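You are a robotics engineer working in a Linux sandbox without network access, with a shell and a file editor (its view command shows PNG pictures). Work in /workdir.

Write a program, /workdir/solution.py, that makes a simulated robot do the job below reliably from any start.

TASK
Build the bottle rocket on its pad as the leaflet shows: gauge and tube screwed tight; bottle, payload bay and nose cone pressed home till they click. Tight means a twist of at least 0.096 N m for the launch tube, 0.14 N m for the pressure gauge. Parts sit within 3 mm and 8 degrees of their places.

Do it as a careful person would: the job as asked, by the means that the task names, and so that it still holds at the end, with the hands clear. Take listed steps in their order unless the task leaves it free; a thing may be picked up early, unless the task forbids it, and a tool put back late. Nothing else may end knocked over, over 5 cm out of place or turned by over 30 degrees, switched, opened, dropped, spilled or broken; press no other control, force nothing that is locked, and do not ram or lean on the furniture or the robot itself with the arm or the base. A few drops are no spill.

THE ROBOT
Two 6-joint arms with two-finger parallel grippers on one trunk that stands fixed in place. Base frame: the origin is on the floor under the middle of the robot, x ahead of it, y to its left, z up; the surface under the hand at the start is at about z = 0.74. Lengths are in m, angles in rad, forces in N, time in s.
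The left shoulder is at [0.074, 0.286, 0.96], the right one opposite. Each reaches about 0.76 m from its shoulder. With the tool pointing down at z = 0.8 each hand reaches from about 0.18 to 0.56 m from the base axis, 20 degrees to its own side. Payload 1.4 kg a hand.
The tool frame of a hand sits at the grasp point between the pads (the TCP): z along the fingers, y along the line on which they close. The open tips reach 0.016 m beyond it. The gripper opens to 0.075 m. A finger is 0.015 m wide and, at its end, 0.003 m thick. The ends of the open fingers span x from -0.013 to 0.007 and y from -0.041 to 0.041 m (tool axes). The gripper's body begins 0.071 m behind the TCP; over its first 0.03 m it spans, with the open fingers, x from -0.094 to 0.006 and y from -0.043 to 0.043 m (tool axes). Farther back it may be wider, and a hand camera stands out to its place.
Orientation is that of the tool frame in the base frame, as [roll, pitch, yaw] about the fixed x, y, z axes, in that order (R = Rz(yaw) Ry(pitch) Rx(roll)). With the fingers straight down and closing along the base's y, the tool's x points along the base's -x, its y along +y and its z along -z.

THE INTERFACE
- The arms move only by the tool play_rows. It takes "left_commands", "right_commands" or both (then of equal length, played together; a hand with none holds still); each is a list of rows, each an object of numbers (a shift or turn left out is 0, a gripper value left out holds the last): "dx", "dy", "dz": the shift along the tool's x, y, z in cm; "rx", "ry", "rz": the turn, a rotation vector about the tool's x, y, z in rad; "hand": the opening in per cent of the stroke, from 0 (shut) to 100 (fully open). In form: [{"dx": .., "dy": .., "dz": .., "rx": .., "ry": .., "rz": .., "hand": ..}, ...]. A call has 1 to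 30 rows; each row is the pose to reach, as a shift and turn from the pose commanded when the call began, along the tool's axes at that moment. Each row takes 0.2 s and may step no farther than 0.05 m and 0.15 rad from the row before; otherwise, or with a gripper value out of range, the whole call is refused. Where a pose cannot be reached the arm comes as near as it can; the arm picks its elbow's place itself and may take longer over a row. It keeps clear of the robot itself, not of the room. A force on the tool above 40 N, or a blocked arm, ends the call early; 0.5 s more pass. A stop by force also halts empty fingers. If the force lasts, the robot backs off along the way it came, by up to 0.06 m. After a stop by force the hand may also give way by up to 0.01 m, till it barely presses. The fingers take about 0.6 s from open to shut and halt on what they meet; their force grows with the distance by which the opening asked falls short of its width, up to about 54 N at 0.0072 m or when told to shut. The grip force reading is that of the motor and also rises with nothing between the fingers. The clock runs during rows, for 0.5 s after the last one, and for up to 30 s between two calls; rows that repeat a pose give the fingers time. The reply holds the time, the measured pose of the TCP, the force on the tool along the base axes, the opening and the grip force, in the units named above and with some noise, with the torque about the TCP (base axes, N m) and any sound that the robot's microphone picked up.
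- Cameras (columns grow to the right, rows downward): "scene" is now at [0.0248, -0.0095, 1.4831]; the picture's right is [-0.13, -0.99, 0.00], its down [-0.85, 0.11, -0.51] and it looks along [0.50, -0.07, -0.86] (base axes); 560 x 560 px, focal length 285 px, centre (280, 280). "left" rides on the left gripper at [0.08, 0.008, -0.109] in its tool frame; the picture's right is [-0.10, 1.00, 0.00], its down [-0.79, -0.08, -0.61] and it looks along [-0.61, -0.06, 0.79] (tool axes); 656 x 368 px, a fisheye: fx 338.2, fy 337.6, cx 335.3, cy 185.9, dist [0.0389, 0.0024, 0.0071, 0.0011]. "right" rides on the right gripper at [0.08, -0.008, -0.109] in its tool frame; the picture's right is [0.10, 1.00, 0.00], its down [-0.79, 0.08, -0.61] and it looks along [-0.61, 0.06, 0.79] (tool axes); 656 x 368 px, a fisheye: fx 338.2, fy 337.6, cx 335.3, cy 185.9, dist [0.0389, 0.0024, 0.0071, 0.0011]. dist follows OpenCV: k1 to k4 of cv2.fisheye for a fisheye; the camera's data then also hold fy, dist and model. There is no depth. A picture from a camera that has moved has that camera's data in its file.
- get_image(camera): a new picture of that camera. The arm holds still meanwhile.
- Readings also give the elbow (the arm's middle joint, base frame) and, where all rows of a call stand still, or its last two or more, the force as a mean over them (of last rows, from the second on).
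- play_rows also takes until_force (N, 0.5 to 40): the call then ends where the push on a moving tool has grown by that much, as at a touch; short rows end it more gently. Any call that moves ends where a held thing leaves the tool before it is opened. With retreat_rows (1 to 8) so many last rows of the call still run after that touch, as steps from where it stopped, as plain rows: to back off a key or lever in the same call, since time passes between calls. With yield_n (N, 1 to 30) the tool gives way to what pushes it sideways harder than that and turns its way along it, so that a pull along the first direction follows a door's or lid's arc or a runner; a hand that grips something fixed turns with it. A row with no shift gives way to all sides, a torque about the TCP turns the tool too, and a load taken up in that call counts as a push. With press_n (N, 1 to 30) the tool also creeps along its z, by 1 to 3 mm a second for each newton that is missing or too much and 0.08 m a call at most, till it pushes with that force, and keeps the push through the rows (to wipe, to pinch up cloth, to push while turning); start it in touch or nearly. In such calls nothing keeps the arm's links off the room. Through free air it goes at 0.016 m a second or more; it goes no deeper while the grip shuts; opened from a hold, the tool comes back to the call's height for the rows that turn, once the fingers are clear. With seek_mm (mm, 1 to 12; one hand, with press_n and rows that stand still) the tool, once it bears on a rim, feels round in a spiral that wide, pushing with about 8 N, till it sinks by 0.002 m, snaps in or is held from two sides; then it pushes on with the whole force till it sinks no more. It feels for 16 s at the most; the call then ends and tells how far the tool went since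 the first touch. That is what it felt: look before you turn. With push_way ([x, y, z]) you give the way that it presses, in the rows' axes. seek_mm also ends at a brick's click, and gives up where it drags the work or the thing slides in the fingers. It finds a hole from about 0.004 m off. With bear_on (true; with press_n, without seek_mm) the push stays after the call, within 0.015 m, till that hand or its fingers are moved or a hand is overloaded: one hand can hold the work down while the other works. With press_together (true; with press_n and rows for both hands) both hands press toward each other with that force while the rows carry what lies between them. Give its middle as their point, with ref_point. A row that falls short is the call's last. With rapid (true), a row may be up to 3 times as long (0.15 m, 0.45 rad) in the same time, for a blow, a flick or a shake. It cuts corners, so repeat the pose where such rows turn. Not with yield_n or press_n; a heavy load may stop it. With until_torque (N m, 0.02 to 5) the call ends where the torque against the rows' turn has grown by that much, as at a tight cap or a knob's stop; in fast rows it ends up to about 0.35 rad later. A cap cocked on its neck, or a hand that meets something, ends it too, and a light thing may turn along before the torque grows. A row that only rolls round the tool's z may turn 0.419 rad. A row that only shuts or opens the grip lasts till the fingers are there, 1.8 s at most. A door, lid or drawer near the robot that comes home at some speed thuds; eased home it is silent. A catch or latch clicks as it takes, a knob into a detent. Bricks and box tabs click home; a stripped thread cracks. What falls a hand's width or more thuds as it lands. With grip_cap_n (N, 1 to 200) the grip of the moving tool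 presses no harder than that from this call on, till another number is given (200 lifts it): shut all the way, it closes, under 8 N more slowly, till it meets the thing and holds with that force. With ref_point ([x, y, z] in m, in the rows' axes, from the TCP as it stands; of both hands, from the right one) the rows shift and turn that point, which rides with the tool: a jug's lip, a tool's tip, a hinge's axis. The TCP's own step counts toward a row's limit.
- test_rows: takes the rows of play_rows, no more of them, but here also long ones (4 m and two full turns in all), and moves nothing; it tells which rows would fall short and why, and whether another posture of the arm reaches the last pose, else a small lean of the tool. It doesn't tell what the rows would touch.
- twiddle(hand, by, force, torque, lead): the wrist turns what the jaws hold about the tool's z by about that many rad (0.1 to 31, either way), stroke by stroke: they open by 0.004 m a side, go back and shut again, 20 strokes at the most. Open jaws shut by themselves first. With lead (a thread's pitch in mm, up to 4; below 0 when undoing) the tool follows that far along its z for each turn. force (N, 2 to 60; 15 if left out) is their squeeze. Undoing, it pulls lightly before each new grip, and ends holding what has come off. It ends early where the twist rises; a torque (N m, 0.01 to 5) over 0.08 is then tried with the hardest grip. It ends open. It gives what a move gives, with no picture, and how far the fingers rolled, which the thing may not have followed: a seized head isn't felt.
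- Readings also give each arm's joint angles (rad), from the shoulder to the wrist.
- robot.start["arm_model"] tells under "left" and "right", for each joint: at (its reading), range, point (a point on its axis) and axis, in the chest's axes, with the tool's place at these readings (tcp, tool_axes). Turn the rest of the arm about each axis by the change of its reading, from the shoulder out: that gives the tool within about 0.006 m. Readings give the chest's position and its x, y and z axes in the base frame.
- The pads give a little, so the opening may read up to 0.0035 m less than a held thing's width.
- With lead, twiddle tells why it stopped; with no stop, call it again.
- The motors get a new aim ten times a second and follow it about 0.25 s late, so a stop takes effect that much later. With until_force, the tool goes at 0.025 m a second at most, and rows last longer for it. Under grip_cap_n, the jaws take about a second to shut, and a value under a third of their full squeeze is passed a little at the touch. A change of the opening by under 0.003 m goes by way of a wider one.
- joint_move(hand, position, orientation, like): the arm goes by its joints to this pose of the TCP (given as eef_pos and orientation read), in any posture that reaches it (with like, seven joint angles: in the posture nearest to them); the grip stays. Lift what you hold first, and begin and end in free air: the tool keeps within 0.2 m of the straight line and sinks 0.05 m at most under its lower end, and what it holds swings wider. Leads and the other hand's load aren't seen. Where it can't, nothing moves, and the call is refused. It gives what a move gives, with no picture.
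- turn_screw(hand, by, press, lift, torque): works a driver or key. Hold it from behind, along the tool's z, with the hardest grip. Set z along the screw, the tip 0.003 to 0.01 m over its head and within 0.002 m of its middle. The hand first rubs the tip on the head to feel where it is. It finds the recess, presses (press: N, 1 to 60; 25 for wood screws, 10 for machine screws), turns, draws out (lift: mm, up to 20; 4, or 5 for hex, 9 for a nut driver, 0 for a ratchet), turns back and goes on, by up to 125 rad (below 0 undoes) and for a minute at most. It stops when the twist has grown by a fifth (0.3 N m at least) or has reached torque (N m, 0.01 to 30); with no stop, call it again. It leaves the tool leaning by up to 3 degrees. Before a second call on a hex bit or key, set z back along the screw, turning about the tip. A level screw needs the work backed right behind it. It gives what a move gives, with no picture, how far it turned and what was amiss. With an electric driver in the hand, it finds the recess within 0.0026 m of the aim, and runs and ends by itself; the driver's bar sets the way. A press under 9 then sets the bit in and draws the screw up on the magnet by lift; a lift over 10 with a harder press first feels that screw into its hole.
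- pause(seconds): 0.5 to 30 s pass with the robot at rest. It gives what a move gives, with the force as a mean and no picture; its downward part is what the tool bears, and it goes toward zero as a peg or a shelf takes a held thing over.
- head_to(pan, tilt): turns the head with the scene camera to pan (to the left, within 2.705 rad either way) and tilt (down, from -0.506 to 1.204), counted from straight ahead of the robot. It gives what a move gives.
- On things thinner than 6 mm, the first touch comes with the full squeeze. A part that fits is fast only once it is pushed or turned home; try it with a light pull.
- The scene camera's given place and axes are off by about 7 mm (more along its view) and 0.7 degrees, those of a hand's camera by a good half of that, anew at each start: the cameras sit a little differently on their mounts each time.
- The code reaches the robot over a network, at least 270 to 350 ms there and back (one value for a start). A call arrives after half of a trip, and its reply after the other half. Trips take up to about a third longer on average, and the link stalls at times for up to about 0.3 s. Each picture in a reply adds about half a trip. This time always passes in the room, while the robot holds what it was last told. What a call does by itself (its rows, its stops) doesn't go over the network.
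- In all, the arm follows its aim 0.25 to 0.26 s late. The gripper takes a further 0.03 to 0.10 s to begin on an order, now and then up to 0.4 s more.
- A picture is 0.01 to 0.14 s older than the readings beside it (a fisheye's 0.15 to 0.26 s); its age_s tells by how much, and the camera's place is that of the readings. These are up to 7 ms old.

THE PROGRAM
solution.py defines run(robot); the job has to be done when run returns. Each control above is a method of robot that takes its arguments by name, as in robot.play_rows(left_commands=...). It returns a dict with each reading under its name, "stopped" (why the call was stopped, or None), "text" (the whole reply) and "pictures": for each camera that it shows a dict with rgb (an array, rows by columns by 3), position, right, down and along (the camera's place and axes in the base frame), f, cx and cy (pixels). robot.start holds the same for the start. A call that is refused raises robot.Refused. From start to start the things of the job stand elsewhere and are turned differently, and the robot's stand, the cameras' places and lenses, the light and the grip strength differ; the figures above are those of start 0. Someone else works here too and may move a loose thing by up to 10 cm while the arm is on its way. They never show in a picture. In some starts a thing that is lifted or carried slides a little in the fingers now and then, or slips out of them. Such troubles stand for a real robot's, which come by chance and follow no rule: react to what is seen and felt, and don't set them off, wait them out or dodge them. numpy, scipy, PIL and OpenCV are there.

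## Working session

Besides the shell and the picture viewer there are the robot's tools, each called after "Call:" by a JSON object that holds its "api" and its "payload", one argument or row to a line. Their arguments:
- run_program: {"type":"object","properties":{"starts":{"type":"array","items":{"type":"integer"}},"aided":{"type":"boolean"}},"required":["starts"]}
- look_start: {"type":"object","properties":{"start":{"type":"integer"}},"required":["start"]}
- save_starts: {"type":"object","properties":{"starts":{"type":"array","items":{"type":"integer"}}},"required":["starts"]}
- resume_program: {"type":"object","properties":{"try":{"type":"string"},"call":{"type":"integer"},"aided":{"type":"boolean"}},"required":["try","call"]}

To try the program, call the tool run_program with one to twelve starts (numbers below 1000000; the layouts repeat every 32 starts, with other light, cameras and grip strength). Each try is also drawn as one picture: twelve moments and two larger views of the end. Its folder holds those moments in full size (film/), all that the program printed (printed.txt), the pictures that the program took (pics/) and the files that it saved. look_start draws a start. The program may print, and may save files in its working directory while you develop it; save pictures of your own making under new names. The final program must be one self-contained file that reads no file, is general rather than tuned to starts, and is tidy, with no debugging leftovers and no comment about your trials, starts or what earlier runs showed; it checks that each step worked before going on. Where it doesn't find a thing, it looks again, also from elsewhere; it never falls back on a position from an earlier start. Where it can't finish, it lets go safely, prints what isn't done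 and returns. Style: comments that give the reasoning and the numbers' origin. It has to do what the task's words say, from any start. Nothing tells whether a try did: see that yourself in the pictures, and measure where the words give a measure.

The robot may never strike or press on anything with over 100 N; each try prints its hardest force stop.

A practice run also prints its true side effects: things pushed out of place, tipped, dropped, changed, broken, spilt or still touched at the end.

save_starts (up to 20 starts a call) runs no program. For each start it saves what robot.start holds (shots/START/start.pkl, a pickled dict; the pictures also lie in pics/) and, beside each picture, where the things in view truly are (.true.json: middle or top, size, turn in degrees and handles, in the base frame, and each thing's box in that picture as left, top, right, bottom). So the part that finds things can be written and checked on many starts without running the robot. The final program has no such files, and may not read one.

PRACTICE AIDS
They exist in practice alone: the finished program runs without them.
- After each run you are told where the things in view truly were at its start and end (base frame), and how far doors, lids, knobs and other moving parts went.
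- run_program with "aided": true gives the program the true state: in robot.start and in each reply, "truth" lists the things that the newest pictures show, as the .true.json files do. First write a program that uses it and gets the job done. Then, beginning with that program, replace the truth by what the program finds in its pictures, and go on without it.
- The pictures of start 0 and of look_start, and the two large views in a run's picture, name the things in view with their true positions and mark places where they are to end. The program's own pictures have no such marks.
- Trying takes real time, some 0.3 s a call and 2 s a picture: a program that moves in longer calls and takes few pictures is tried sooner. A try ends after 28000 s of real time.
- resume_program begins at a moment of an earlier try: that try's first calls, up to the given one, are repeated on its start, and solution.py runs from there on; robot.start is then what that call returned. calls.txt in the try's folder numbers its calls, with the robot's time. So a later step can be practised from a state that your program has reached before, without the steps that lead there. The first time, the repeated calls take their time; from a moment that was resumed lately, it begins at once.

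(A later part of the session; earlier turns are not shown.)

```bash
cd /workdir && f(){ echo "== $1"; awk -F'[][]' -v a=$2 -v b=$3 '$2>=a && $2<=b' runs/057_start$1/log.txt | grep -v "helper worth\|home? seal \[0. 0. 0.\]" | sed 's/| tube.*//; s/; the commanded pose.*//' | cut -c1-125; }; f 129 275 434
```

```text
== 129
[275] aligned seal aside [0. 0. 0.]
[276] look r | seal 0.62 e[ 5.7  7.  -1.5] t0/2 
[277] look l | seal 0.74 e[3.6 4.  1. ] t0/2 
[278]   to 88.5 h 90.0 off [-0.5 -2. ] [-0.1  0.3  0.1] F [-1.7 -2.   0.6] 
[279]   to 86.5 h 86.5 off [-0.5 -0.1] [-0.1  0.  -0.2] F [3.8 3.4 1.1] 
[280] look r | seal 0.59 e[3.  4.3 0.9] t0/2 
[281] look l | seal 0.70 e[3.  4.3 0.8] t0/2 
[282]   to 84.5 h 84.4 off [ 0. -1.] [-0.3  0.3 -0.2] F [ 1.2 -0.1  0.1] 
[283]   to 82.5 h 82.4 off [-0.5  0.9] [-0.   0.2  0. ] F [ 0.1 -1.6  0.9] 
[284]   to 80.5 h 80.8 off [-0.8  0.3] [-0.   0.2  0. ] F [1.1 0.8 0.2] 
[285]   to 78.5 h 78.2 off [-0.6  0.8] [ 0.   0.1 -0.1] F [-0.6  0.   0.6] 
[286]   to 76.5 h 76.4 off [0.2 1.5] [ 0.1  0.1 -0.1] F [-0.7  0.4  0.6] 
[287]   to 74.5 h 75.2 off [0.2 0.6] [ 0.1  0.1 -0.1] F [-0.3  0.7  0.4] 
[288]   to 72.5 h 73.9 off [0.6 1. ] [ 0.1 -0.1 -0.1] F [0.6 1.1 0.8] 
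[289]   to 65.6 h 69.4 off [1.8 2.5] [ 0.5 -0.7 -0.1] F [3.  2.3 2.3] 
[290]   to 63.1 h 69.3 off [3.1 1.2] [ 0.4 -0.6 -0.4] F [-1.  -0.2  2.5] 
[291]   to 60.8 h 68.8 off [2.5 2. ] [ 0.5 -0.7 -0.3] F [0.3 0.5 3. ] 
[295] look l | seal nan e[  3.3   3.5 -66.5] t0/12
[296] look r | seal -0.50 e[  3.1   3.6 -66.5] t0/12
[296] home? seal [-0.  0.  3.] lean 0.0 score -0.50
[298] look l | seal -0.49 e[  3.1   3.6 -66.5] t0/12
[299] look r | seal -0.52 e[  3.1   3.5 -66.5] t0/12
[299] home? seal [ 0. -0.  3.] lean 0.0 score -0.49
[301] look l | seal -0.48 e[  3.1   3.5 -66.5] t0/12
[302] look r | seal -0.54 e[  3.1   3.6 -66.5] t0/12
[302] home? seal [0. 0. 3.] lean 0.0 score -0.48
[302]   find seal [(-0.19, [0.32, 0.02]), (0.16, [0.32, 0.02]), (0.26, [0.32, 0.02]), (0.31, [0.32, 0.02]), (0.32, [0.32, 0.0
[302] TROUBLE the seal does not sit in its place
[302] === seal
[302] home? seal [ 0.1  0.3 70. ] lean 12.6 score 0.43
[302] leg 3.2 left tilt 20 goal
[305] look l | seal 0.31 e[2.4 4.  0.5] t13/12
[310] look l | seal 0.44 e[2.4 4.  0.5] t13/12
[312] gap 31.8
[313]   >> stopped in row 4 (left hand): the held thing left the tool
[313] TROUBLE the left arm was stopped: stopped in row 4 (left hand): the held thing left the tool
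[316] look l | seal 0.45 e[1.7 4.5 4.9] t10/9
[316] === aside seal
[316] TROUBLE no way to bring the seal to its place
[319] look l | seal 0.41 e[2.1 4.6 4.7] t9/8
[319] === seal
[319] leg 3.6 left tilt 18 goal
[322] look l | seal 0.45 e[2.4 4.  6. ] t0/5 
[325] aligned seal aside [0. 0. 0.]
[326] look l | seal 0.44 e[2.6 3.5 5.4] t0/5 
[327]   reconsider seal 90 3 [18. 17. 18. 12.  8.  0. 21.  0. 19.]
[327] look r | seal 0.65 e[1.  2.1 1.3] t32/5 
[327] TROUBLE the seal does not sit in the hand as it did
[330]   reconsider seal 202 12 [19. 19. 16. 34.  0. 72.  0. 71.  0.]
[330] look l | seal 0.51 e[ 3.3  4.8 -0.6] t2/5
[331] look r | seal 0.73 e[3.  4.6 0.6] t2/5
[331] === seal
[331] leg 3.3 left tilt 19 goal
[334] look l | seal 0.68 e[2.4 3.4 1.2] t1/3 
[337] aligned seal aside [0. 0. 0.]
[338] look l | seal 0.67 e[2.4 3.3 0.5] t1/3 
[339] look r | seal 0.59 e[2.4 3.3 0.6] t1/3 
[340]   to 88.5 h 89.2 off [-0.3  0.8] [-0.1 -0.1 -0.2] F [ 2.1 -3.2  0.4] 
[341]   to 86.5 h 87.0 off [-0.5  1.1] [ 0.1  0.1 -0.3] F [-1.8  0.9  0.6] 
[342] look l | seal 0.66 e[2.3 4.3 1.4] t0/2 
[343] look r | seal 0.61 e[2.4 4.4 1.6] t0/2 
[344]   to 84.5 h 84.1 off [-0.2  0.8] [ 0.1  0.1 -0.1] F [-0.4  2.6  0. ] 
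[345]   to 82.5 h 82.8 off [-0.3  0.4] [ 0.3  0.1 -0.2] F [-2.5  6.1 -0.9] 
[346]   to 80.5 h 81.7 off [ 0.1 -0.5] [ 0.1  0.  -0.2] F [-1.3  2.6  0.9] 
[347]   to 78.5 h 79.0 off [ 0.6 -0.9] [ 0.1  0.1 -0.3] F [0.4 0.8 0.6] 
[348]   to 76.5 h 78.4 off [ 0.4 -1. ] [ 0.2  0.2 -0.2] F [-0.2  0.8  1. ] 
[349]   to 74.5 h 77.3 off [ 0.2 -0.6] [ 0.1  0.1 -0.3] F [ 0.2 -0.9  0.7] 
[350]   to 72.5 h 76.7 off [1.3 0.4] [ 0.3 -0.1  0.1] F [-2.3  4.1  1.8] 
[351]   to 70.5 h 76.6 off [ 1.  -0.4] [ 0.1 -0.2 -0.1] F [-0.6 -1.8  3. ] 
[352]   to 68.5 h 76.2 off [ 0.9 -0.5] [ 0.2 -0.4 -0.2] F [ 0.5 -2.5  3.4] 
[353]   to 66.5 h 75.8 off [ 0.9 -0.8] [ 0.2 -0.6 -0.2] F [ 0.1 -3.2  4. ] 
[354]   to 64.5 h 70.7 off [-0.5 -1.1] [ 0.  -0.3 -0.3] F [-0.4  1.6  1.7] 
[355]   to 60.8 h 69.8 off [-0.5 -1.3] [-0.1 -0.4 -0.2] F [ 2.8 -4.6  3.8] 
[356]   to 58.0 h 68.1 off [ 0.1 -1.1] [-0.1 -0.5 -0.1] F [ 0.3 -0.8  2.5] 
[360] look l | seal nan e[  2.5   3.4 -63. ] t0/10
[361] look r | seal -0.43 e[  2.6   3.4 -62.9] t0/10
[361] home? seal [0.2 0.1 3.6] lean 0.1 score -0.43
[363] look l | seal -0.36 e[  2.5   3.5 -63. ] t0/10
[364] look r | seal -0.54 e[  2.6   3.5 -62.9] t0/10
[364] home? seal [0.2 0.1 3.6] lean 0.1 score -0.36
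[366] look l | seal -0.21 e[  2.6   3.5 -62.9] t0/10
[367] look r | seal 0.04 e[  2.3   3.2 -74. ] t0/10
[367] home? seal [ 0.6  0.  -7.4] lean 0.3 score 0.04
[367]   find seal [(0.01, [0.32, 0.02]), (0.15, [0.32, 0.02]), (0.3, [0.32, 0.02]), (0.22, [0.32, 0.02]), (0.16, [0.32, 0.02]
[367] TROUBLE the seal does not sit in its place
[367] === seal
[367] home? seal [ 2.1  1.1 66.6] lean 15.1 score 0.44
[367] leg 3.7 left tilt 20 goal
[370] look l | seal 0.76 e[ 2.7  2.5 -0.1] t15/10
[377] look l | seal 0.72 e[ 2.5  2.7 -0.1] t15/10
[379] gap 32.7
[381] look l | seal 0.63 e[ 2.8  4.2 -0.1] t15/10
[381] leg 3.7 left tilt 22 goal
[383] look l | seal 0.65 e[ 2.7  4.2 -0.1] t1/8 
[386] aligned seal aside [0. 0. 0.]
[387] look l | seal 0.63 e[2.7 4.3 0.1] t0/8 
[388] look r | seal nan e[2.7 4.3 0.1] t0/8 
[389]   to 88.5 h 88.9 off [-0.4  0.9] [ 0.2  0.2 -0.2] F [-0.2  1.3 -0.4] 
[390]   to 86.5 h 85.7 off [-0.7  0.2] [ 0.3 -0.   0.3] F [-1.2  1.8  0.8] 
[391] look l | seal 0.63 e[ 2.5  4.4 -1. ] t0/8 
[392] look r | seal nan e[ 2.5  4.4 -1. ] t0/8 
[393]   to 84.5 h 84.5 off [-0.6 -0.3] [-0.1  0.2  0.2] F [-1.6  3.9 -0.6] 
[394]   to 82.5 h 83.8 off [ 0.5 -0.5] [-0.2  0.1  0.3] F [-1.2  0.7  0.6] 
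[395]   to 80.5 h 82.1 off [ 0.5 -0.7] [-0.1  0.2  0.3] F [-0.9  1.6 -0.2] 
[396]   to 78.5 h 80.4 off [ 0.9 -1.9] [-0.5 -0.   0.3] F [ 0.  -2.5  1.2] 
[397]   to 76.5 h 76.8 off [-0.2 -0. ] [-0.2  0.1  0.1] F [ 0.3 -1.4 -0.3] 
[398]   to 74.5 h 76.2 off [0.7 1.3] [-0.  -0.   0.4] F [-3.   5.  -0.9] 
[399]   to 72.5 h 76.0 off [0.1 0.3] [-0.  -0.   0.3] F [-1.   1.5  1.5] 
[400]   to 70.5 h 75.8 off [0.3 0.3] [-0.1 -0.1  0.2] F [0.  0.2 1.9] 
[401]   to 68.5 h 75.1 off [0.1 0.3] [-0.  -0.   0.3] F [-0.7  0.8  1.5] 
[402]   to 66.5 h 74.6 off [-0.1 -0.1] [-0.2 -0.1  0.2] F [-1.4  0.1  1.6] 
[403]   to 58.9 h 71.9 off [ 0.7 -0.7] [-0.1 -0.8 -0.2] F [ 0.2 -4.   3.9] 
[404]   to 54.1 h 71.0 off [ 1.1 -0.2] [ 0.  -1.  -0.3] F [-1.3 -2.1  6.1] 
[408] look l | seal nan e[  2.8   4.2 -69.5] t0/21
[409] look r | seal -0.41 e[  2.8   4.2 -68.7] t0/21
[409] home? seal [-0.4  0.2  3.9] lean 0.3 score -0.41
[411] look l | seal -0.57 e[  2.8   4.1 -68.6] t0/21
[412] look r | seal -0.46 e[  2.8   4.1 -68.6] t0/21
[412] home? seal [-0.5  0.2  3.9] lean 0.3 score -0.46
[414] look l | seal -0.48 e[  2.8   4.1 -68.6] t0/21
[415] look r | seal -0.50 e[  2.8   4.2 -68.6] t0/21
[415] home? seal [-0.5  0.2  3.8] lean 0.3 score -0.48
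[415]   find seal [(-0.1, [0.32, 0.02]), (0.24, [0.32, 0.02]), (0.14, [0.32, 0.02]), (0.12, [0.32, 0.02]), (0.09, [0.32, 0.02
[415] TROUBLE the seal does not sit in its place
[415] === seal
[415] home? seal [ 0.5  0.2 72.8] lean 20.5 score 0.67
[415] leg 4.1 right tilt 30 goal
[418] look r | seal 0.64 e[2.8 4.3 0.1] t20/21
[423] look r | seal 0.65 e[2.8 4.3 0.1] t20/21
[425] gap 31.5
[426]   >> stopped in row 4 (right hand): the held thing left the tool
[426] TROUBLE the right arm was stopped: stopped in row 4 (right hand): the held thing left the tool
[429] look r | seal -0.57 e[-5.   0.4 98.9] t22/0
[431] === seal
[433] look l | seal 0.71 e[ 2.8  4.3 -0. ] t1/0
[434] look r | seal 0.16 e[ 2.8  4.3 -0. ] t1/0
[434] home? seal [ 0.1  0.4 -0.5] lean 0.6 score 0.71
[434] mark
[434] === collar
[434] leg 3.0 right tilt 40 goal
```

```bash
cd /workdir && f(){ echo "== $1"; awk -F'[][]' -v a=$2 -v b=$3 '$2>=a && $2<=b' runs/057_start$1/log.txt | grep -v "helper worth\|home? seal \[0. 0. 0.\]" | sed 's/| tube.*//; s/; the commanded pose.*//' | cut -c1-125; }; f 156 300 512
```

```text
== 156
[301]   reconsider seal 196 9 [58. 66. 43. 44.  4. 16.  4.  0. 15.]
[301] look l | seal 0.69 e[-14.7  -3.5   0.9] t2/2 
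[304] aligned seal aside [0. 0. 0.]
[305] look l | seal 0.75 e[-14.9  -3.3   1.1] t0/1 
[306] look r | seal 0.81 e[-15.   -2.8   1.3] t0/1 
[307]   to 88.5 h 89.1 off [ 0.7 -0.2] [-0.1 -0.2 -0. ] F [ 0.4 -1.4  0.3] 
[308]   to 86.5 h 88.3 off [ 0.8 -1.7] [-0.2 -0.3 -0.1] F [1.1 0.7 1.9] 
[309] look l | seal 0.05 e[-13.9  -2.9  15.4] t0/20 
[310] look r | seal 0.04 e[-13.9  -2.8  15.4] t0/20 
[312] TROUBLE the seal is no longer between the fingers
[312] === seal
[314] look l | seal -0.36 e[-13.8  -2.8 -72.7] t0/20
[315] look r | seal -0.45 e[-13.8  -2.7 -72.7] t0/20
[317] look l | seal -0.27 e[-13.8  -2.7 -72.6] t0/20
[318] look r | seal 0.29 e[-14.2  -3.1 -80.1] t0/20
[318] home? seal [ 0.1 -0.5 -7.6] lean 0.4 score 0.29
[318]   find seal [(-0.02, [0.34, -0.04]), (0.27, [0.34, -0.04]), (0.42, [0.35, -0.04]), (0.25, [0.34, -0.04]), (0.24, [0.34,
[318] home? seal [-0.1  0.7 73.4] lean 19.8 score 0.56
[318] leg 3.2 left tilt 20 goal
[321] look l | seal 0.34 e[-14.6  -1.7   0.6] t20/20
[328] look l | seal 0.41 e[-14.7  -1.7   0.6] t20/20
[334] gap 32.5
[336] look l | seal 0.34 e[-15.3  -1.5   2.3] t18/18
[336] leg 2.9 left tilt 18 goal
[338] look l | seal 0.68 e[-14.6  -2.4   2. ] t1/2 
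[341] aligned seal aside [0. 0. 0.]
[342] look l | seal 0.60 e[-14.9  -1.7   2.5] t1/2 
[343] look r | seal 0.00 e[-14.8  -1.6   2.5] t1/2 
[344]   to 88.5 h 89.7 off [ 1.1 -1. ] [-0.1  0.3 -0. ] F [ 0.  -1.   1.3] 
[345]   to 86.5 h 84.5 off [-0.7  0.9] [ 0.3  0.1 -0.1] F [ 3.6 -5.6  0.8] 
[346] look l | seal 0.56 e[-14.9  -2.4   0.8] t1/2 
[347] look r | seal nan e[-14.9  -2.4   0.9] t1/2 
[348]   to 84.5 h 84.4 off [-0.3  1.2] [ 0.4  0.3 -0.2] F [ 0.6 -0.9  0.3] 
[349]   to 82.5 h 83.1 off [0.2 1.1] [ 0.3 -0.1  0.1] F [-3.1  7.8 -1.6] 
[350]   to 80.5 h 81.0 off [-0.6  0.1] [ 0.1 -0.1  0.3] F [-1.8  7.1 -1.2] 
[351]   to 78.5 h 79.6 off [-0.5 -0.9] [-0.2 -0.2 -0.1] F [ 2.7 -7.   0.1] 
[352]   to 76.5 h 77.6 off [-0.2 -0. ] [-0.1 -0.3  0.1] F [ 0.8 -4.4  1.5] 
[353]   to 74.5 h 76.4 off [-0.  -0.5] [-0.1 -0.3  0. ] F [ 0.6 -2.3  1.8] 
[354]   to 72.5 h 76.4 off [ 0.2 -0.1] [-0.1 -0.3  0. ] F [ 0.  -0.7  1.8] 
[355]   to 70.5 h 75.6 off [0.3 0.3] [-0.1 -0.3  0.1] F [-0.2  1.1  1.2] 
[356]   to 68.5 h 75.1 off [0.7 0.3] [-0.1 -0.3  0. ] F [-0.3  0.8  1.8] 
[357]   to 66.5 h 73.9 off [ 0.3 -0.3] [-0.2 -0.4 -0. ] F [ 0.4 -0.6  3.1] 
[358]   to 59.6 h 71.5 off [1.2 0.6] [ 0.3 -1.1 -0.1] F [-1.6  0.4  3.7] 
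[359]   to 55.1 h 70.8 off [0.8 0.4] [ 0.3 -1.2 -0.3] F [-3.   3.   3.9] 
[363] look l | seal nan e[-17.3  -1.2 -67.2] t0/18
[364] look r | seal -0.60 e[-17.2  -1.3 -67.1] t0/18
[364] home? seal [ 0.  -1.2  4.6] lean 0.3 score -0.60
[366] look l | seal -0.59 e[-17.1  -1.3 -67. ] t0/18
[367] look r | seal -0.64 e[-17.1  -1.4 -67. ] t0/18
[367] home? seal [ 0.  -1.3  4.7] lean 0.3 score -0.59
[369] look l | seal -0.61 e[-17.   -1.4 -66.9] t0/18
[370] look r | seal -0.64 e[-17.1  -1.4 -66.9] t0/18
[370] home? seal [ 0.  -1.3  4.6] lean 0.3 score -0.61
[370]   find seal [(-0.23, [0.34, -0.04]), (0.18, [0.34, -0.04]), (0.08, [0.35, -0.04]), (0.02, [0.35, -0.04]), (0.1, [0.35, 
[370] TROUBLE the seal does not sit in its place
[370] === seal
[370] home? seal [ 0.5  3.1 71.6] lean 18.4 score 0.56
[370] leg 3.6 left tilt 20 goal
[373] look l | seal 0.57 e[-14.4  -2.8   0.1] t18/18
[378] look l | seal 0.65 e[-14.7  -2.6   0.2] t18/18
[384] gap 32.2
[385]   >> stopped in row 4 (left hand): the held thing left the tool
[385] TROUBLE the left arm was stopped: stopped in row 4 (left hand): the held thing left the tool
[388] look l | seal 0.56 e[-15.9  -2.    4.3] t16/18
[388] === seal
[388] leg 3.1 left tilt 23 goal
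[392] look l | seal 0.69 e[-14.4  -1.8   3.1] t2/3 
[395] aligned seal aside [0. 0. 0.]
[396] look l | seal 0.63 e[-14.   -1.5   3.3] t1/5 
[397] look r | seal nan e[-14.2  -1.6   2.3] t1/5 
[398]   to 88.5 h 89.2 off [ 0.5 -0.4] [-0.   0.1 -0.1] F [-0.2  0.  -0.1] 
[399]   to 86.5 h 88.1 off [ 0.5 -0.7] [-0.1  0.  -0.2] F [-0.2 -1.1  1.1] 
[400] look l | seal 0.62 e[-15.2  -2.7   1.3] t0/5 
[401] look r | seal nan e[-15.2  -1.7   2.3] t0/5 
[402]   to 84.5 h 87.1 off [ 0.1 -0.9] [-0.   0.1 -0.2] F [-0.4  1.1  0.2] 
[403]   to 82.5 h 84.7 off [ 0.4 -1. ] [-0.   0.1 -0.2] F [-0.3 -0.2  0.6] 
[404]   to 80.5 h 81.5 off [-0.2 -0.1] [ 0.1  0.1 -0.2] F [ 1.2 -0.2 -0.1] 
[405]   to 78.5 h 79.6 off [-0.5 -1. ] [ 0.   0.1 -0.2] F [0.7 0.3 0.9] 
[406]   to 76.5 h 78.0 off [ 0.1 -0.7] [-0.3  0.  -0.2] F [ 1.5 -3.2  0.3] 
[407]   to 74.5 h 77.1 off [ 0.1 -0.2] [-0.  -0.5  0. ] F [-0.2  1.2  0.1] 
[408]   to 72.5 h 76.8 off [ 0.3 -0.7] [-0.  -0.6  0.1] F [ 0.5 -1.5  1.4] 
[409]   to 70.5 h 76.8 off [ 0.8 -0.5] [ 0.  -0.7  0.1] F [ 1.1 -4.2  1.4] 
[410]   to 68.5 h 76.3 off [ 0.9 -0.4] [ 0.1 -1.   0.1] F [-0.6  0.2  2.5] 
[411]   to 66.5 h 74.3 off [ 1.4 -0.3] [ 0.4 -1.2  0.1] F [-1.  -0.3  2.2] 
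[412]   to 59.2 h 73.9 off [ 1.5 -0.2] [ 0.3 -1.3  0.2] F [-1.2 -0.6  5.4] 
[416] look l | seal nan e[-14.1  -1.2 -69.4] t0/21
[417] look r | seal 0.31 e[-14.   -1.2 -79.9] t0/21
[417] home? seal [ 0.  -0.  -7.3] lean 0.2 score 0.31
[419] look l | seal -0.11 e[-14.1  -1.2 -79.9] t0/21
[420] look r | seal 0.24 e[-14.1  -1.1 -80.2] t1/21
[420] home? seal [ 0.   0.  -7.6] lean 0.4 score 0.24
[422] look l | seal -0.12 e[-14.1  -1.1 -80.2] t1/21
[423] look r | seal 0.09 e[-14.1  -1.1 -80.4] t0/21
[423] home? seal [ 0.  -0.  -7.7] lean 0.3 score 0.09
[423]   find seal [(-0.01, [0.34, -0.04]), (0.45, [0.34, -0.04]), (0.31, [0.34, -0.04]), (0.54, [0.35, -0.04]), (0.63, [0.35,
[423] TROUBLE the seal does not sit in its place
[423] === seal
[423] home? seal [ 0.6  1.1 73.1] lean 21.5 score 0.63
[423] leg 3.4 right tilt 20 goal
[426] look r | seal 0.25 e[-15.3  -2.7   0.3] t22/21
[432] look r | seal 0.36 e[-15.2  -2.5   0.3] t22/21
[435] gap 32.8
[436]   >> stopped in row 4 (right hand): the held thing left the tool
[436] TROUBLE the right arm was stopped: stopped in row 4 (right hand): the held thing left the tool
[439] look r | seal 0.02 e[-6.6 -7.2 30.7] t21/31
[441] === seal
[443] look l | seal -0.21 e[-14.2  -0.2 -73.6] t0/31
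[444] look r | seal -0.41 e[-14.2  -0.3 -73.6] t0/31
[447] look l | seal -0.19 e[-14.2  -0.3 -73.6] t0/31
[448] look r | seal -0.39 e[-14.1  -0.3 -73.6] t0/31
[448]   find seal [(-0.12, [0.34, -0.04]), (0.11, [0.34, -0.04]), (0.17, [0.34, -0.04]), (0.3, [0.35, -0.04]), (0.37, [0.35, 
[448] leg 6.7 left tilt 60 goal
[451] look l | seal -0.08 e[ 187.    19.9 -103.5] t92/31
[458] look l | seal -0.18 e[ 187.    19.9 -103.5] t92/31
[458] TROUBLE the seal is not where it was
[458] === seal
[460] look l | seal -0.18 e[-14.1  -0.3 -73.6] t0/31
[462] look l | seal -0.19 e[-14.2  -0.4 -73.6] t0/31
[463] look r | seal 0.04 e[-14.   -0.7 -80.9] t0/31
[463] home? seal [ 0.   0.4 -7.3] lean 0.2 score 0.04
[463]   find seal [(0.05, [0.34, -0.04]), (0.09, [0.34, -0.04]), (-0.07, [0.34, -0.04]), (0.1, [0.35, -0.04]), (0.36, [0.35, 
[463] home? seal [ 0.6  0.3 74.4] lean 31.2 score 0.45
[463] leg 3.6 right tilt 20 goal
[466] look r | seal 0.66 e[-15.5  -2.5   0.2] t31/31
[472] look r | seal 0.61 e[-15.5  -2.4   0.2] t31/31
[475] gap 32.1
[476]   >> stopped in row 4 (right hand): the held thing left the tool
[476] TROUBLE the right arm was stopped: stopped in row 4 (right hand): the held thing left the tool
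[479] look r | seal 0.49 e[-15.6  -2.4   2. ] t31/28
[479] === seal
[479] leg 3.9 right tilt 22 goal
[483]   reconsider seal 185 13 [68. 77. 38. 69. 65. 62. 49. 65. 22.]
[483] look r | seal 0.57 e[-13.3  -3.4  -2.7] t3/2 
[486] aligned seal aside [0. 0. 0.]
[487] look r | seal 0.69 e[-14.1  -3.    2.9] t1/5 
[488] look l | seal 0.52 e[-14.1  -3.2   1.9] t1/5 
[489]   to 88.5 h 88.6 off [-1.2 -1.2] [0.4 0.2 0.2] F [-0.6  0.2 -0.1] 
[490]   to 86.5 h 87.4 off [-0.2 -0.4] [0.3 0.3 0.2] F [-1.8 -0.4 -0.5] 
[491] look r | seal 0.73 e[-14.6  -3.1   1.5] t1/5 
[492] look l | seal 0.58 e[-14.7  -3.1   1.5] t1/5 
[493]   to 84.5 h 86.2 off [ 0.9 -0. ] [0.2 0.2 0.4] F [-2.4 -0.3 -0.4] 
[494]   to 82.5 h 86.1 off [0.8 0.6] [0.3 0.1 0.3] F [-1.3 -0.3  0.1] 
[495]   to 80.5 h 82.8 off [0.8 0.1] [-0.  0. -0.] F [-0.8 -0.2  1.4] 
[496]   to 78.5 h 81.6 off [0.7 0.8] [ 0.  -0.1 -0.1] F [-0.9  0.6  1. ] 
[497]   to 76.5 h 79.3 off [0.2 0. ] [ 0.1 -0.2 -0.1] F [ 0.1 -0.5  0. ] 
[498]   to 74.5 h 77.6 off [0.1 0.5] [ 0.1 -0.2 -0.2] F [0.  0.4 0.9] 
[499]   to 72.5 h 77.3 off [0.3 0.5] [ 0.2 -0.2 -0.2] F [1.4 0.3 1.1] 
[500]   to 70.5 h 76.4 off [0.7 0.1] [ 0.3 -0.2 -0.2] F [-0.1 -0.9  1.4] 
[501]   to 68.5 h 73.6 off [0.1 0.6] [ 0.4  0.2 -0.2] F [-1.9 -0.5 -0.1] 
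[502]   to 61.9 h 70.7 off [0.2 1.1] [ 0.7  0.1 -0.2] F [0.1 0.  1.8] 
[503]   to 58.2 h 70.2 off [0.1 1.8] [ 0.7  0.1 -0.2] F [-0.6 -0.8  3.4] 
[504]   to 55.0 h 68.2 off [-0.   2.3] [ 0.7  0.1 -0.1] F [-1.4 -2.   5.7] 
[508] look l | seal nan e[-14.5  -0.6   3.5] t0/0
[509] look r | seal nan e[-14.5  -1.8   3. ] t1/0
[509] home? seal [ 0.5 -0.4  2.6] lean 0.5 score nan
[511] look l | seal 0.71 e[-14.9  -1.8   0.1] t1/0
[512] look r | seal 0.00 e[-14.9  -1.9   0.1] t1/0
[512] home? seal [ 0.5 -0.4 -0.4] lean 0.6 score 0.71
[512] mark
[512] === collar
[512] leg 3.1 left tilt 20 goal
```

```bash
cd /workdir && grep -n -A32 "def tap" old/src_038/l_hands.py; grep -n -A28 "def pokes" old/src_038/j_plan.py; grep -n -B3 -A6 "tap(" old/src_038/m_job.py; grep -l "=== tap\|  tap" runs/*/log.txt; cat tt.py | head -20; cat x_seal.py; cat variants.txt
```

```text
104:def pokes():
105-    """Ways to put the lowest corner of the shut fingertips on a spot."""
106-    corner = frame(-np.array([FINGER[0, 1], 0, FINGER[0, 0]]) * MM)
107-    return [Grip(frame(R=pointing(0, tilt * DEG)) @ corner, np.zeros(3), 0, 0, 0.03, abs(tilt - 25) / 40)
108-            for tilt in range(15, 56, 10)]
109-
110-
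111-def likenesses(kind):
112-    """The turns about its own axis that make no difference to a thing."""
113-    return np.arange(0, TURN, dict(fin=TURN, can=TURN / 4).get(kind, SPIN_STEP))
114-
115-
116-SPIN_STEP = 10 * DEG
117-LIFT = 0.03         # takes any part out of its holder
118-
119-
120-@dataclass
121-class Fit:
122-    """How a part goes onto its base. Heights are those of its foot over its seat, in m."""
123-    mouth: float        # where the close fit begins
124-    clear: float        # where it is above everything
125-    play: float         # how far off it may be at the mouth and still go in
126-    rests: float = 0    # where the hand leaves off lowering it
127-    push: float = 3     # the force, in N, with which it is pressed down there
128-    shove: float = 4    # the force with which it is helped on if it sticks before that
129-    snaps: bool = False
130-
131-    def gate(self):
132-        """The height at which the part has to be in line."""
78-            if self.shows_home(seat):
79-                return self.confirm(seat)
80-            if kind == 'seal' and lean(seat.there()) > COCKED and self.world.setbacks % 3:
81:                return self.tap(seat)
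82-
83-        def goals(router):
84-            if kind == 'fin':
85-                return ([router.station(base.pose() @ rail, base, fit) for rail in self.free_rails()]
86-                        + ([] if router.in_hand else self.turned_rails(router, fit)))
87-            return [router.station(base.pose() @ frame(height * UP), base, fit, ANY_TURN, kind in THREADS)]
--
204-        self.world.scores.pop(thing, None)
205-        self.confirm(seat)
206-
207:    def tap(self, seat):
208-        """Free the seal where it has jammed askew on the tube, by a tap on its high side."""
209-        note('=== tap') #DEV
210-        thing, tube = seat.thing, seat.base
211-        high = -unit(thing.pose()[:3, 2] * [1, 1, 0])
212-        rise = (thing.middle() - tube.place())[2]
213-        router = Router(self.world, thing)
runs/038_start111/log.txt
runs/038_start112/log.txt
runs/038_start119/log.txt
runs/038_start120/log.txt
runs/038_start127/log.txt
exec(open('/workdir/ks.py').read().split("V='-v'")[0])
# tap and fork dry run
for r,n in (('034_start43',352),('034_start52',286),('032_start37',304)):
    j=atlook(r,n); w=j.world; s=w.parts['seal']; tube=w.parts['tube']; s.seat=Seat(s,tube,frame(.016*UP),STEPS[2][3])
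    for a in w.arms: a.correct(0); a.command=a.reading
    def play(a,commands,**o):
        a.parked=False; T=commands[-1]; a.command=T
        a.read({f'{a.name}_eef_pos':T[:3,3]-SAG*UP,f'{a.name}_orientation':Rotation.from_matrix(T[:3,:3]).as_euler('xyz'),f'{a.name}_finger_gap':a.opening,f'{a.name}_wrist_force':np.zeros(3),f'{a.name}_moment':np.zeros(3)}); return True
    Arm.play=play; j.look=lambda *a:None; j.check_seat=lambda s:None
    for h in s.seat.haunts()[2::2]:
        s.put(tube,h,six(1,1,1,1,1,1)); s.found=True; LOG.clear()
        try: j.tap(s.seat); print(r,LOG[-1],[(a.name,a.tool[:3,2]) for a in w.arms if not a.parked])
        except Trouble as e: print(r,e)
j=atlook('034_start74',817); w=j.world
for ang in (-.7,.7,.1):
    a,g,sp,part=Router(w,w.parts['can']).swing(ang); print(a.name,g.pose[:3,2],g.point,sp,part)
RESUME=('038_start111',306)
def STOP(job):
    V=[l.split() for l in open('/workdir/variants.txt') if l.strip()]; open('/workdir/variants.txt','w').write(''.join(' '.join(v)+'\n' for v in V[1:]))
    ex,ey,short,rec,cap=map(float,V[0])
    thing,base=job.parts['seal'],job.parts['tube']; arm=thing.parent; fit=dataclasses.replace(STEPS[2][3],short=short*MM)
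    seat=Seat(thing,base,spun(frame(.016*UP),heading((inv(base.pose())@thing.pose())[:3,0])),fit); thing.seat=seat
    start=fit.gate()+0.0115; T=arm.tool
    near=unit(np.cross(T[:3,1],UP)); near*=np.sign(near@(shoulder(arm.side)-T[:3,3])); side=np.cross(UP,near)
    seat.aside=(ex*near+ey*side)*MM
    arm.line(seat.tool(start+0.015),0.01); arm.line(seat.tool(start+0.004)); arm.trim(seat.tool(start+0.004),0.7); arm.line(seat.tool(start))
    arm.play([arm.command]*2,grip_cap_n=cap)
    rows=[]; line=Arm.line
    def spy(*a,**k):
        line(*a,**k); d=(thing.place()-base.place())*1e3; rows.append('%.0f:%.1f,%.1f/%.1f'%(seat.height()*1e3,d@near,d@side,arm.gap*1e3))
    Arm.line=spy; job.sink(seat,start); Arm.line=line
    TAP.get_image(camera='left'); t=[t for t in TAP.truth if t['name']=='neck seal']
    print(V[0],' '.join(rows[3:]),'| true',t and (t[0]['tilt'],round((t[0]['centre'][2]-.786)*1e3,1)))
    if rec:
        try: job.finish(seat)
        except Trouble: job.persist(job.add,*STEPS[2])
    raise Enough
```

```bash
cd /workdir && f(){ echo "== $1"; awk -F'[][]' -v a=$2 -v b=$3 '$2>=a && $2<=b' runs/057_start$1/log.txt | grep -v "helper worth\|home? seal \[0. 0. 0.\]" | sed 's/| tube.*//; s/; the commanded pose.*//' | cut -c1-125; }; f 157 255 296;  f 157 335 380; f 132 236 286; for s in 128 131 133 134 136 148 155; do echo == $s; awk '/=== seal/{p=1} /=== collar/{p=0} p' runs/057_start$s/log.txt | grep "leg\|gap\|  to " | tail -13 | awk '/ to /{printf "%s/%s ", $3,$5; next} {printf "%s ",$0} END{print ""}'; done
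```

```text
== 157
[258] look l | seal 0.83 e[-4.   1.1 -0.2] t0/0
[265] gap 31.3
[267] look l | seal 0.75 e[-4.8  3.7  1.2] t2/2
[267] leg 2.6 left tilt 41 goal
[269] look l | seal 0.56 e[-4.6  2.9  2.2] t0/1 
[272] aligned seal aside [0. 0. 0.]
[273] look l | seal 0.46 e[-4.6  2.7  2.2] t1/1 
[274] look r | seal 0.65 e[-3.4  1.2  1.4] t1/1 
[275]   to 88.5 h 88.1 off [0.6 0.9] [0.3 0.1 0.1] F [ 0.2 -0.8  0.8] 
[276]   to 86.5 h 86.8 off [ 0.7 -1.2] [-0.2 -0.2 -0. ] F [ 0.8 -0.6  0.2] 
[277] look l | seal 0.51 e[-2.6  2.1  1.9] t0/1 
[278] look r | seal 0.63 e[-2.3  1.7  1.6] t0/1 
[279]   to 84.5 h 84.5 off [-0.2 -0.2] [ 0.1  0.1 -0.1] F [-1.7  0.9  0.4] 
[280]   to 82.5 h 83.3 off [ 0.1 -0. ] [-0.1 -0.1 -0. ] F [ 1.5 -1.1  0.6] 
[281]   to 80.5 h 81.2 off [-0.   0.6] [-0.1  0.   0. ] F [ 3.4 -3.3  0.8] 
[282]   to 78.5 h 79.8 off [-1.1 -0.5] [-0.1 -0.  -0.1] F [-2.6  4.1 -0.3] 
[283]   to 76.5 h 79.5 off [-0.2 -0.5] [-0.2 -0.2 -0. ] F [-0.4  0.   0.7] 
[284]   to 74.5 h 78.5 off [-0.1 -0.2] [-0.3 -0.3 -0.1] F [-0.2  1.2  1.5] 
[285]   to 72.5 h 76.5 off [ 1.2 -0.9] [-0.4 -0.4  0.1] F [0.1 0.4 0.7] 
[286]   to 70.5 h 76.0 off [ 1.3 -1.3] [-0.5 -0.6  0.1] F [-0.1  0.6  1.5] 
[287]   to 68.5 h 75.0 off [ 1.9 -1.5] [-0.7 -0.7  0. ] F [ 0.5 -0.1  0.6] 
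[288]   to 66.5 h 73.5 off [ 2.8 -1.5] [-0.6 -0.7  0.1] F [-4.3  4.5  1.6] 
[289]   to 60.0 h 70.3 off [ 4.2 -4.1] [-0.9 -1.2  0.1] F [0. 0. 1.] 
[291] aligned seal aside [-0.6  0.5  0. ]
[292] look l | seal 0.31 e[-7.1  7.3  4.6] t1/26 
[293] look r | seal 0.19 e[-5.3  5.4  3.4] t2/26 
[295] TROUBLE the seal is no longer between the fingers
[295] === seal
== 157
[335] === seal
[337] look l | seal -0.25 e[ -1.8   3.9 -72.5] t0/46
[338] look r | seal -0.29 e[ -1.8   3.9 -72.5] t0/46
[341] look l | seal -0.05 e[ -1.8   3.9 -72.5] t0/46
[342] look r | seal 0.24 e[ -2.    3.9 -80.3] t0/46
[342] home? seal [-0.1 -0.  -7.8] lean 0.5 score 0.24
[342]   find seal [(-0.01, [0.44, -0.06]), (0.35, [0.44, -0.06]), (0.55, [0.44, -0.06]), (0.52, [0.44, -0.06]), (0.41, [0.44,
[342] home? seal [ 1.  -3.5 74.6] lean 28.6 score 0.55
[342] leg 3.6 right tilt 20 goal
[345] look r | seal 0.69 e[-4.3 -0.8  1.6] t29/46
[349] look r | seal 0.67 e[-4.2 -0.8  1.6] t29/46
[353] gap 32.4
[355] look r | seal 0.52 e[-4.4 -2.3  5.6] t30/32
[355] leg 3.1 right tilt 23 goal
[357] look r | seal 0.34 e[-4.   0.6  5.5] t2/12 
[360] aligned seal aside [0. 0. 0.]
[361] look r | seal 0.29 e[-4.1  0.7  6.2] t1/10 
[362]   reconsider seal 94 7 [21. 21. 20. 29. 10.  9.  4.  7. 25.]
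[362] look l | seal 0.59 e[-3.5 -0.4  2.1] t10/10 
[363]   to 88.5 h 86.9 off [-0.6  1.9] [ 0.1  0.1 -0.1] F [-1.2 -0.3 -0.5] 
[364]   to 86.5 h 85.0 off [-0.4  0.9] [ 0.2 -0.   0.4] F [-8.1 -1.4 -0.7] 
[365] look r | seal 0.46 e[-2.9  0.7  2. ] t0/6 
[366] look l | seal 0.74 e[-3.   0.7  2. ] t1/6 
[367]   to 84.5 h 84.2 off [ 1.8 -0.4] [ 0.4 -0.3  0.2] F [-1.3 -0.3  0.1] 
[368]   to 82.5 h 83.8 off [0.9 0.2] [ 0.4 -0.2  0.2] F [1.3 0.5 1.5] 
[369]   to 80.5 h 81.2 off [ 0.4 -0.8] [ 0.3 -0.2  0.1] F [4.2 1.5 0.7] 
[370]   to 78.5 h 78.5 off [-0.3 -0.4] [ 0.2 -0.   0.3] F [-0.3  0.3 -0.2] 
[371]   to 76.5 h 76.5 off [-0.6 -0.1] [ 0.5 -0.2  0.2] F [ 1.1  0.3 -0.3] 
[372]   to 74.5 h 76.3 off [-0.6  0.5] [ 0.3 -0.1 -0. ] F [1.6 0.1 0.7] 
[373]   to 72.5 h 75.9 off [-0.5  0.8] [ 0.3 -0.1 -0.2] F [ 0.1 -0.7  1.5] 
[374]   to 70.5 h 74.8 off [0.1 0.5] [ 0.4 -0.2 -0.1] F [ 0.9 -0.7  0.8] 
[375]   to 62.7 h 70.0 off [-0.   1.4] [ 0.9 -0.2 -0.3] F [0.  0.2 2. ] 
[376]   to 59.6 h 69.8 off [0.1 1.6] [ 0.9 -0.2 -0.3] F [ 0.1 -0.2  2.3] 
[377]   to 56.8 h 69.5 off [0.  1.8] [ 1.1 -0.2 -0.4] F [ 1.1 -0.7  2.9] 
[378]   to 54.3 h 69.0 off [0.5 1. ] [ 1.2 -0.2 -0.5] F [-5.5 -0.5  4.1] 
== 132
[237]   reconsider seal 194 11 [72. 75. 63. 42. 20. 10.  3.  0. 34.]
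[237] look r | seal 0.69 e[-3.   1.7 -0.3] t1/1 
[238]   >> heard: thud
[240] aligned seal aside [0. 0. 0.]
[241] look r | seal -0.61 e[ 28.9 -28.6 116.7] t1/180 
[242] look l | seal nan e[ 29.  -28.7 116.8] t0/180 
[244] TROUBLE the seal is no longer between the fingers
[244] === seal
[246] look l | seal -0.48 e[ 33.6 -29.9  20.2] t0/180
[247] look r | seal nan e[ 33.6 -29.9  20.2] t0/180
[249] look l | seal -0.50 e[ 33.6 -29.9  20.3] t0/180
[250] look r | seal -0.48 e[ 33.6 -29.9  20.4] t0/180
[250]   find seal [(-0.25, [0.4, 0.09]), (-0.43, [0.4, 0.09]), (-0.54, [0.4, 0.09]), (-0.54, [0.4, 0.09]), (-0.52, [0.4, 0.09
[250] leg 7.8 left tilt 30 goal
[253] look l | seal 0.84 e[-4.3 -1.3 -0.3] t0/180
[257] look l | seal 0.85 e[-4.3 -1.2 -0.3] t0/180
[260] gap 30.5
[262] look l | seal 0.60 e[-3.8 -0.7  0.1] t1/179
[262] leg 3.1 left tilt 29 goal
[264] look l | seal 0.79 e[-3.6 -0.5  0.9] t0/179 
[267] aligned seal aside [0. 0. 0.]
[268] look l | seal 0.80 e[-3.2 -0.8  0.3] t0/178 
[269] look r | seal 0.80 e[-3.8 -0.5  0.8] t0/178 
[270]   to 88.5 h 89.3 off [-0.5  0.2] [-0.   0.3 -0.2] F [0.8 1.2 1. ] 
[271]   to 86.5 h 87.4 off [0.4 0.3] [ 0.   0.3 -0. ] F [0.3 0.1 0.5] 
[272] look l | seal 0.78 e[-3.9 -0.3  0.8] t0/179 
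[273] look r | seal 0.74 e[-3.8 -0.3  0.9] t0/179 
[274]   to 84.5 h 85.2 off [-0.5 -0.4] [ 0.1  0.1 -0.1] F [-1.   0.6  0.7] 
[275]   to 82.5 h 83.2 off [ 0.  -0.1] [-0.1  0.1 -0.2] F [0.3 0.9 2. ] 
[276]   to 80.5 h 81.8 off [-0.1 -0.5] [ 0.   0.2 -0.2] F [ 0.1  0.7 -0.2] 
[277]   to 78.5 h 79.0 off [0.7 0.2] [-0.2 -0.1  0.1] F [ 3.  -2.7  0.9] 
[278]   to 76.5 h 77.7 off [ 0.1 -0.8] [-0.1 -0.2  0. ] F [-0.8  1.6  0.6] 
[279]   to 74.5 h 76.9 off [ 0.4 -0.6] [-0.1 -0.2  0.1] F [0.4 0.1 0.5] 
[280]   to 72.5 h 74.1 off [ 1. -1.] [-0.2 -0.3  0.1] F [0.5 0.  0.7] 
[281]   to 65.4 h 67.2 off [ 1.4 -1.8] [-0.2 -0.4  0.1] F [-3.6  2.9  0.2] 
[285] look l | seal 0.47 e[-4.6 -0.7  0.3] t0/180
[286] look r | seal nan e[-4.5 -0.8  0.2] t0/180
[286] home? seal [-0.1  0.3  0. ] lean 0.5 score 0.47
[286] mark
[286] === collar
[286] leg 2.6 left tilt 30 goal
== 128
[265] leg 2.9 left tilt 28 goal 88.5/89.1 86.5/86.9 84.5/84.7 82.5/82.7 80.5/81.4 78.5/79.8 76.5/78.0 74.5/77.6 72.5/75.5 70.5/73.2 64.3/71.5 59.8/65.0 
== 131
[268] gap 30.7 [270] leg 2.5 right tilt 38 goal [281] leg 7.9 left tilt 30 goal [294] gap 30.9 [296] leg 3.3 left tilt 28 goal 88.5/89.1 86.5/85.1 84.5/80.2 82.5/78.1 80.5/77.7 78.5/74.9 70.6/69.9 67.7/65.2 
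== 133
[286] gap 31.2 [288] leg 2.6 left tilt 30 goal 88.5/88.1 86.5/87.2 84.5/84.2 82.5/83.4 80.5/82.3 78.5/80.1 76.5/77.9 74.5/76.6 72.5/75.3 70.5/72.7 64.8/67.7 
== 134
[260] leg 2.8 left tilt 28 goal 88.5/91.3 86.5/89.5 84.5/86.9 82.5/84.2 80.5/84.2 78.5/81.8 76.5/77.8 74.5/78.0 72.5/77.2 70.5/76.7 68.5/71.3 64.2/66.7 
== 136
88.5/90.3 86.5/87.9 84.5/86.0 82.5/84.6 80.5/83.4 78.5/80.4 76.5/78.9 74.5/78.1 72.5/76.9 70.5/75.9 68.5/73.5 62.0/70.2 58.9/62.4 
== 148
88.5/90.0 86.5/87.3 84.5/87.8 82.5/85.2 80.5/81.4 78.5/81.3 76.5/79.0 74.5/78.2 72.5/76.8 70.5/75.3 68.5/73.5 62.0/69.4 59.6/64.0 
== 155
[264] gap 31.0 [266] leg 2.7 right tilt 40 goal 88.5/90.2 86.5/87.7 84.5/85.7 82.5/83.6 80.5/81.9 78.5/79.1 76.5/77.9 74.5/77.2 72.5/74.3 65.2/70.7 61.4/63.8 
```

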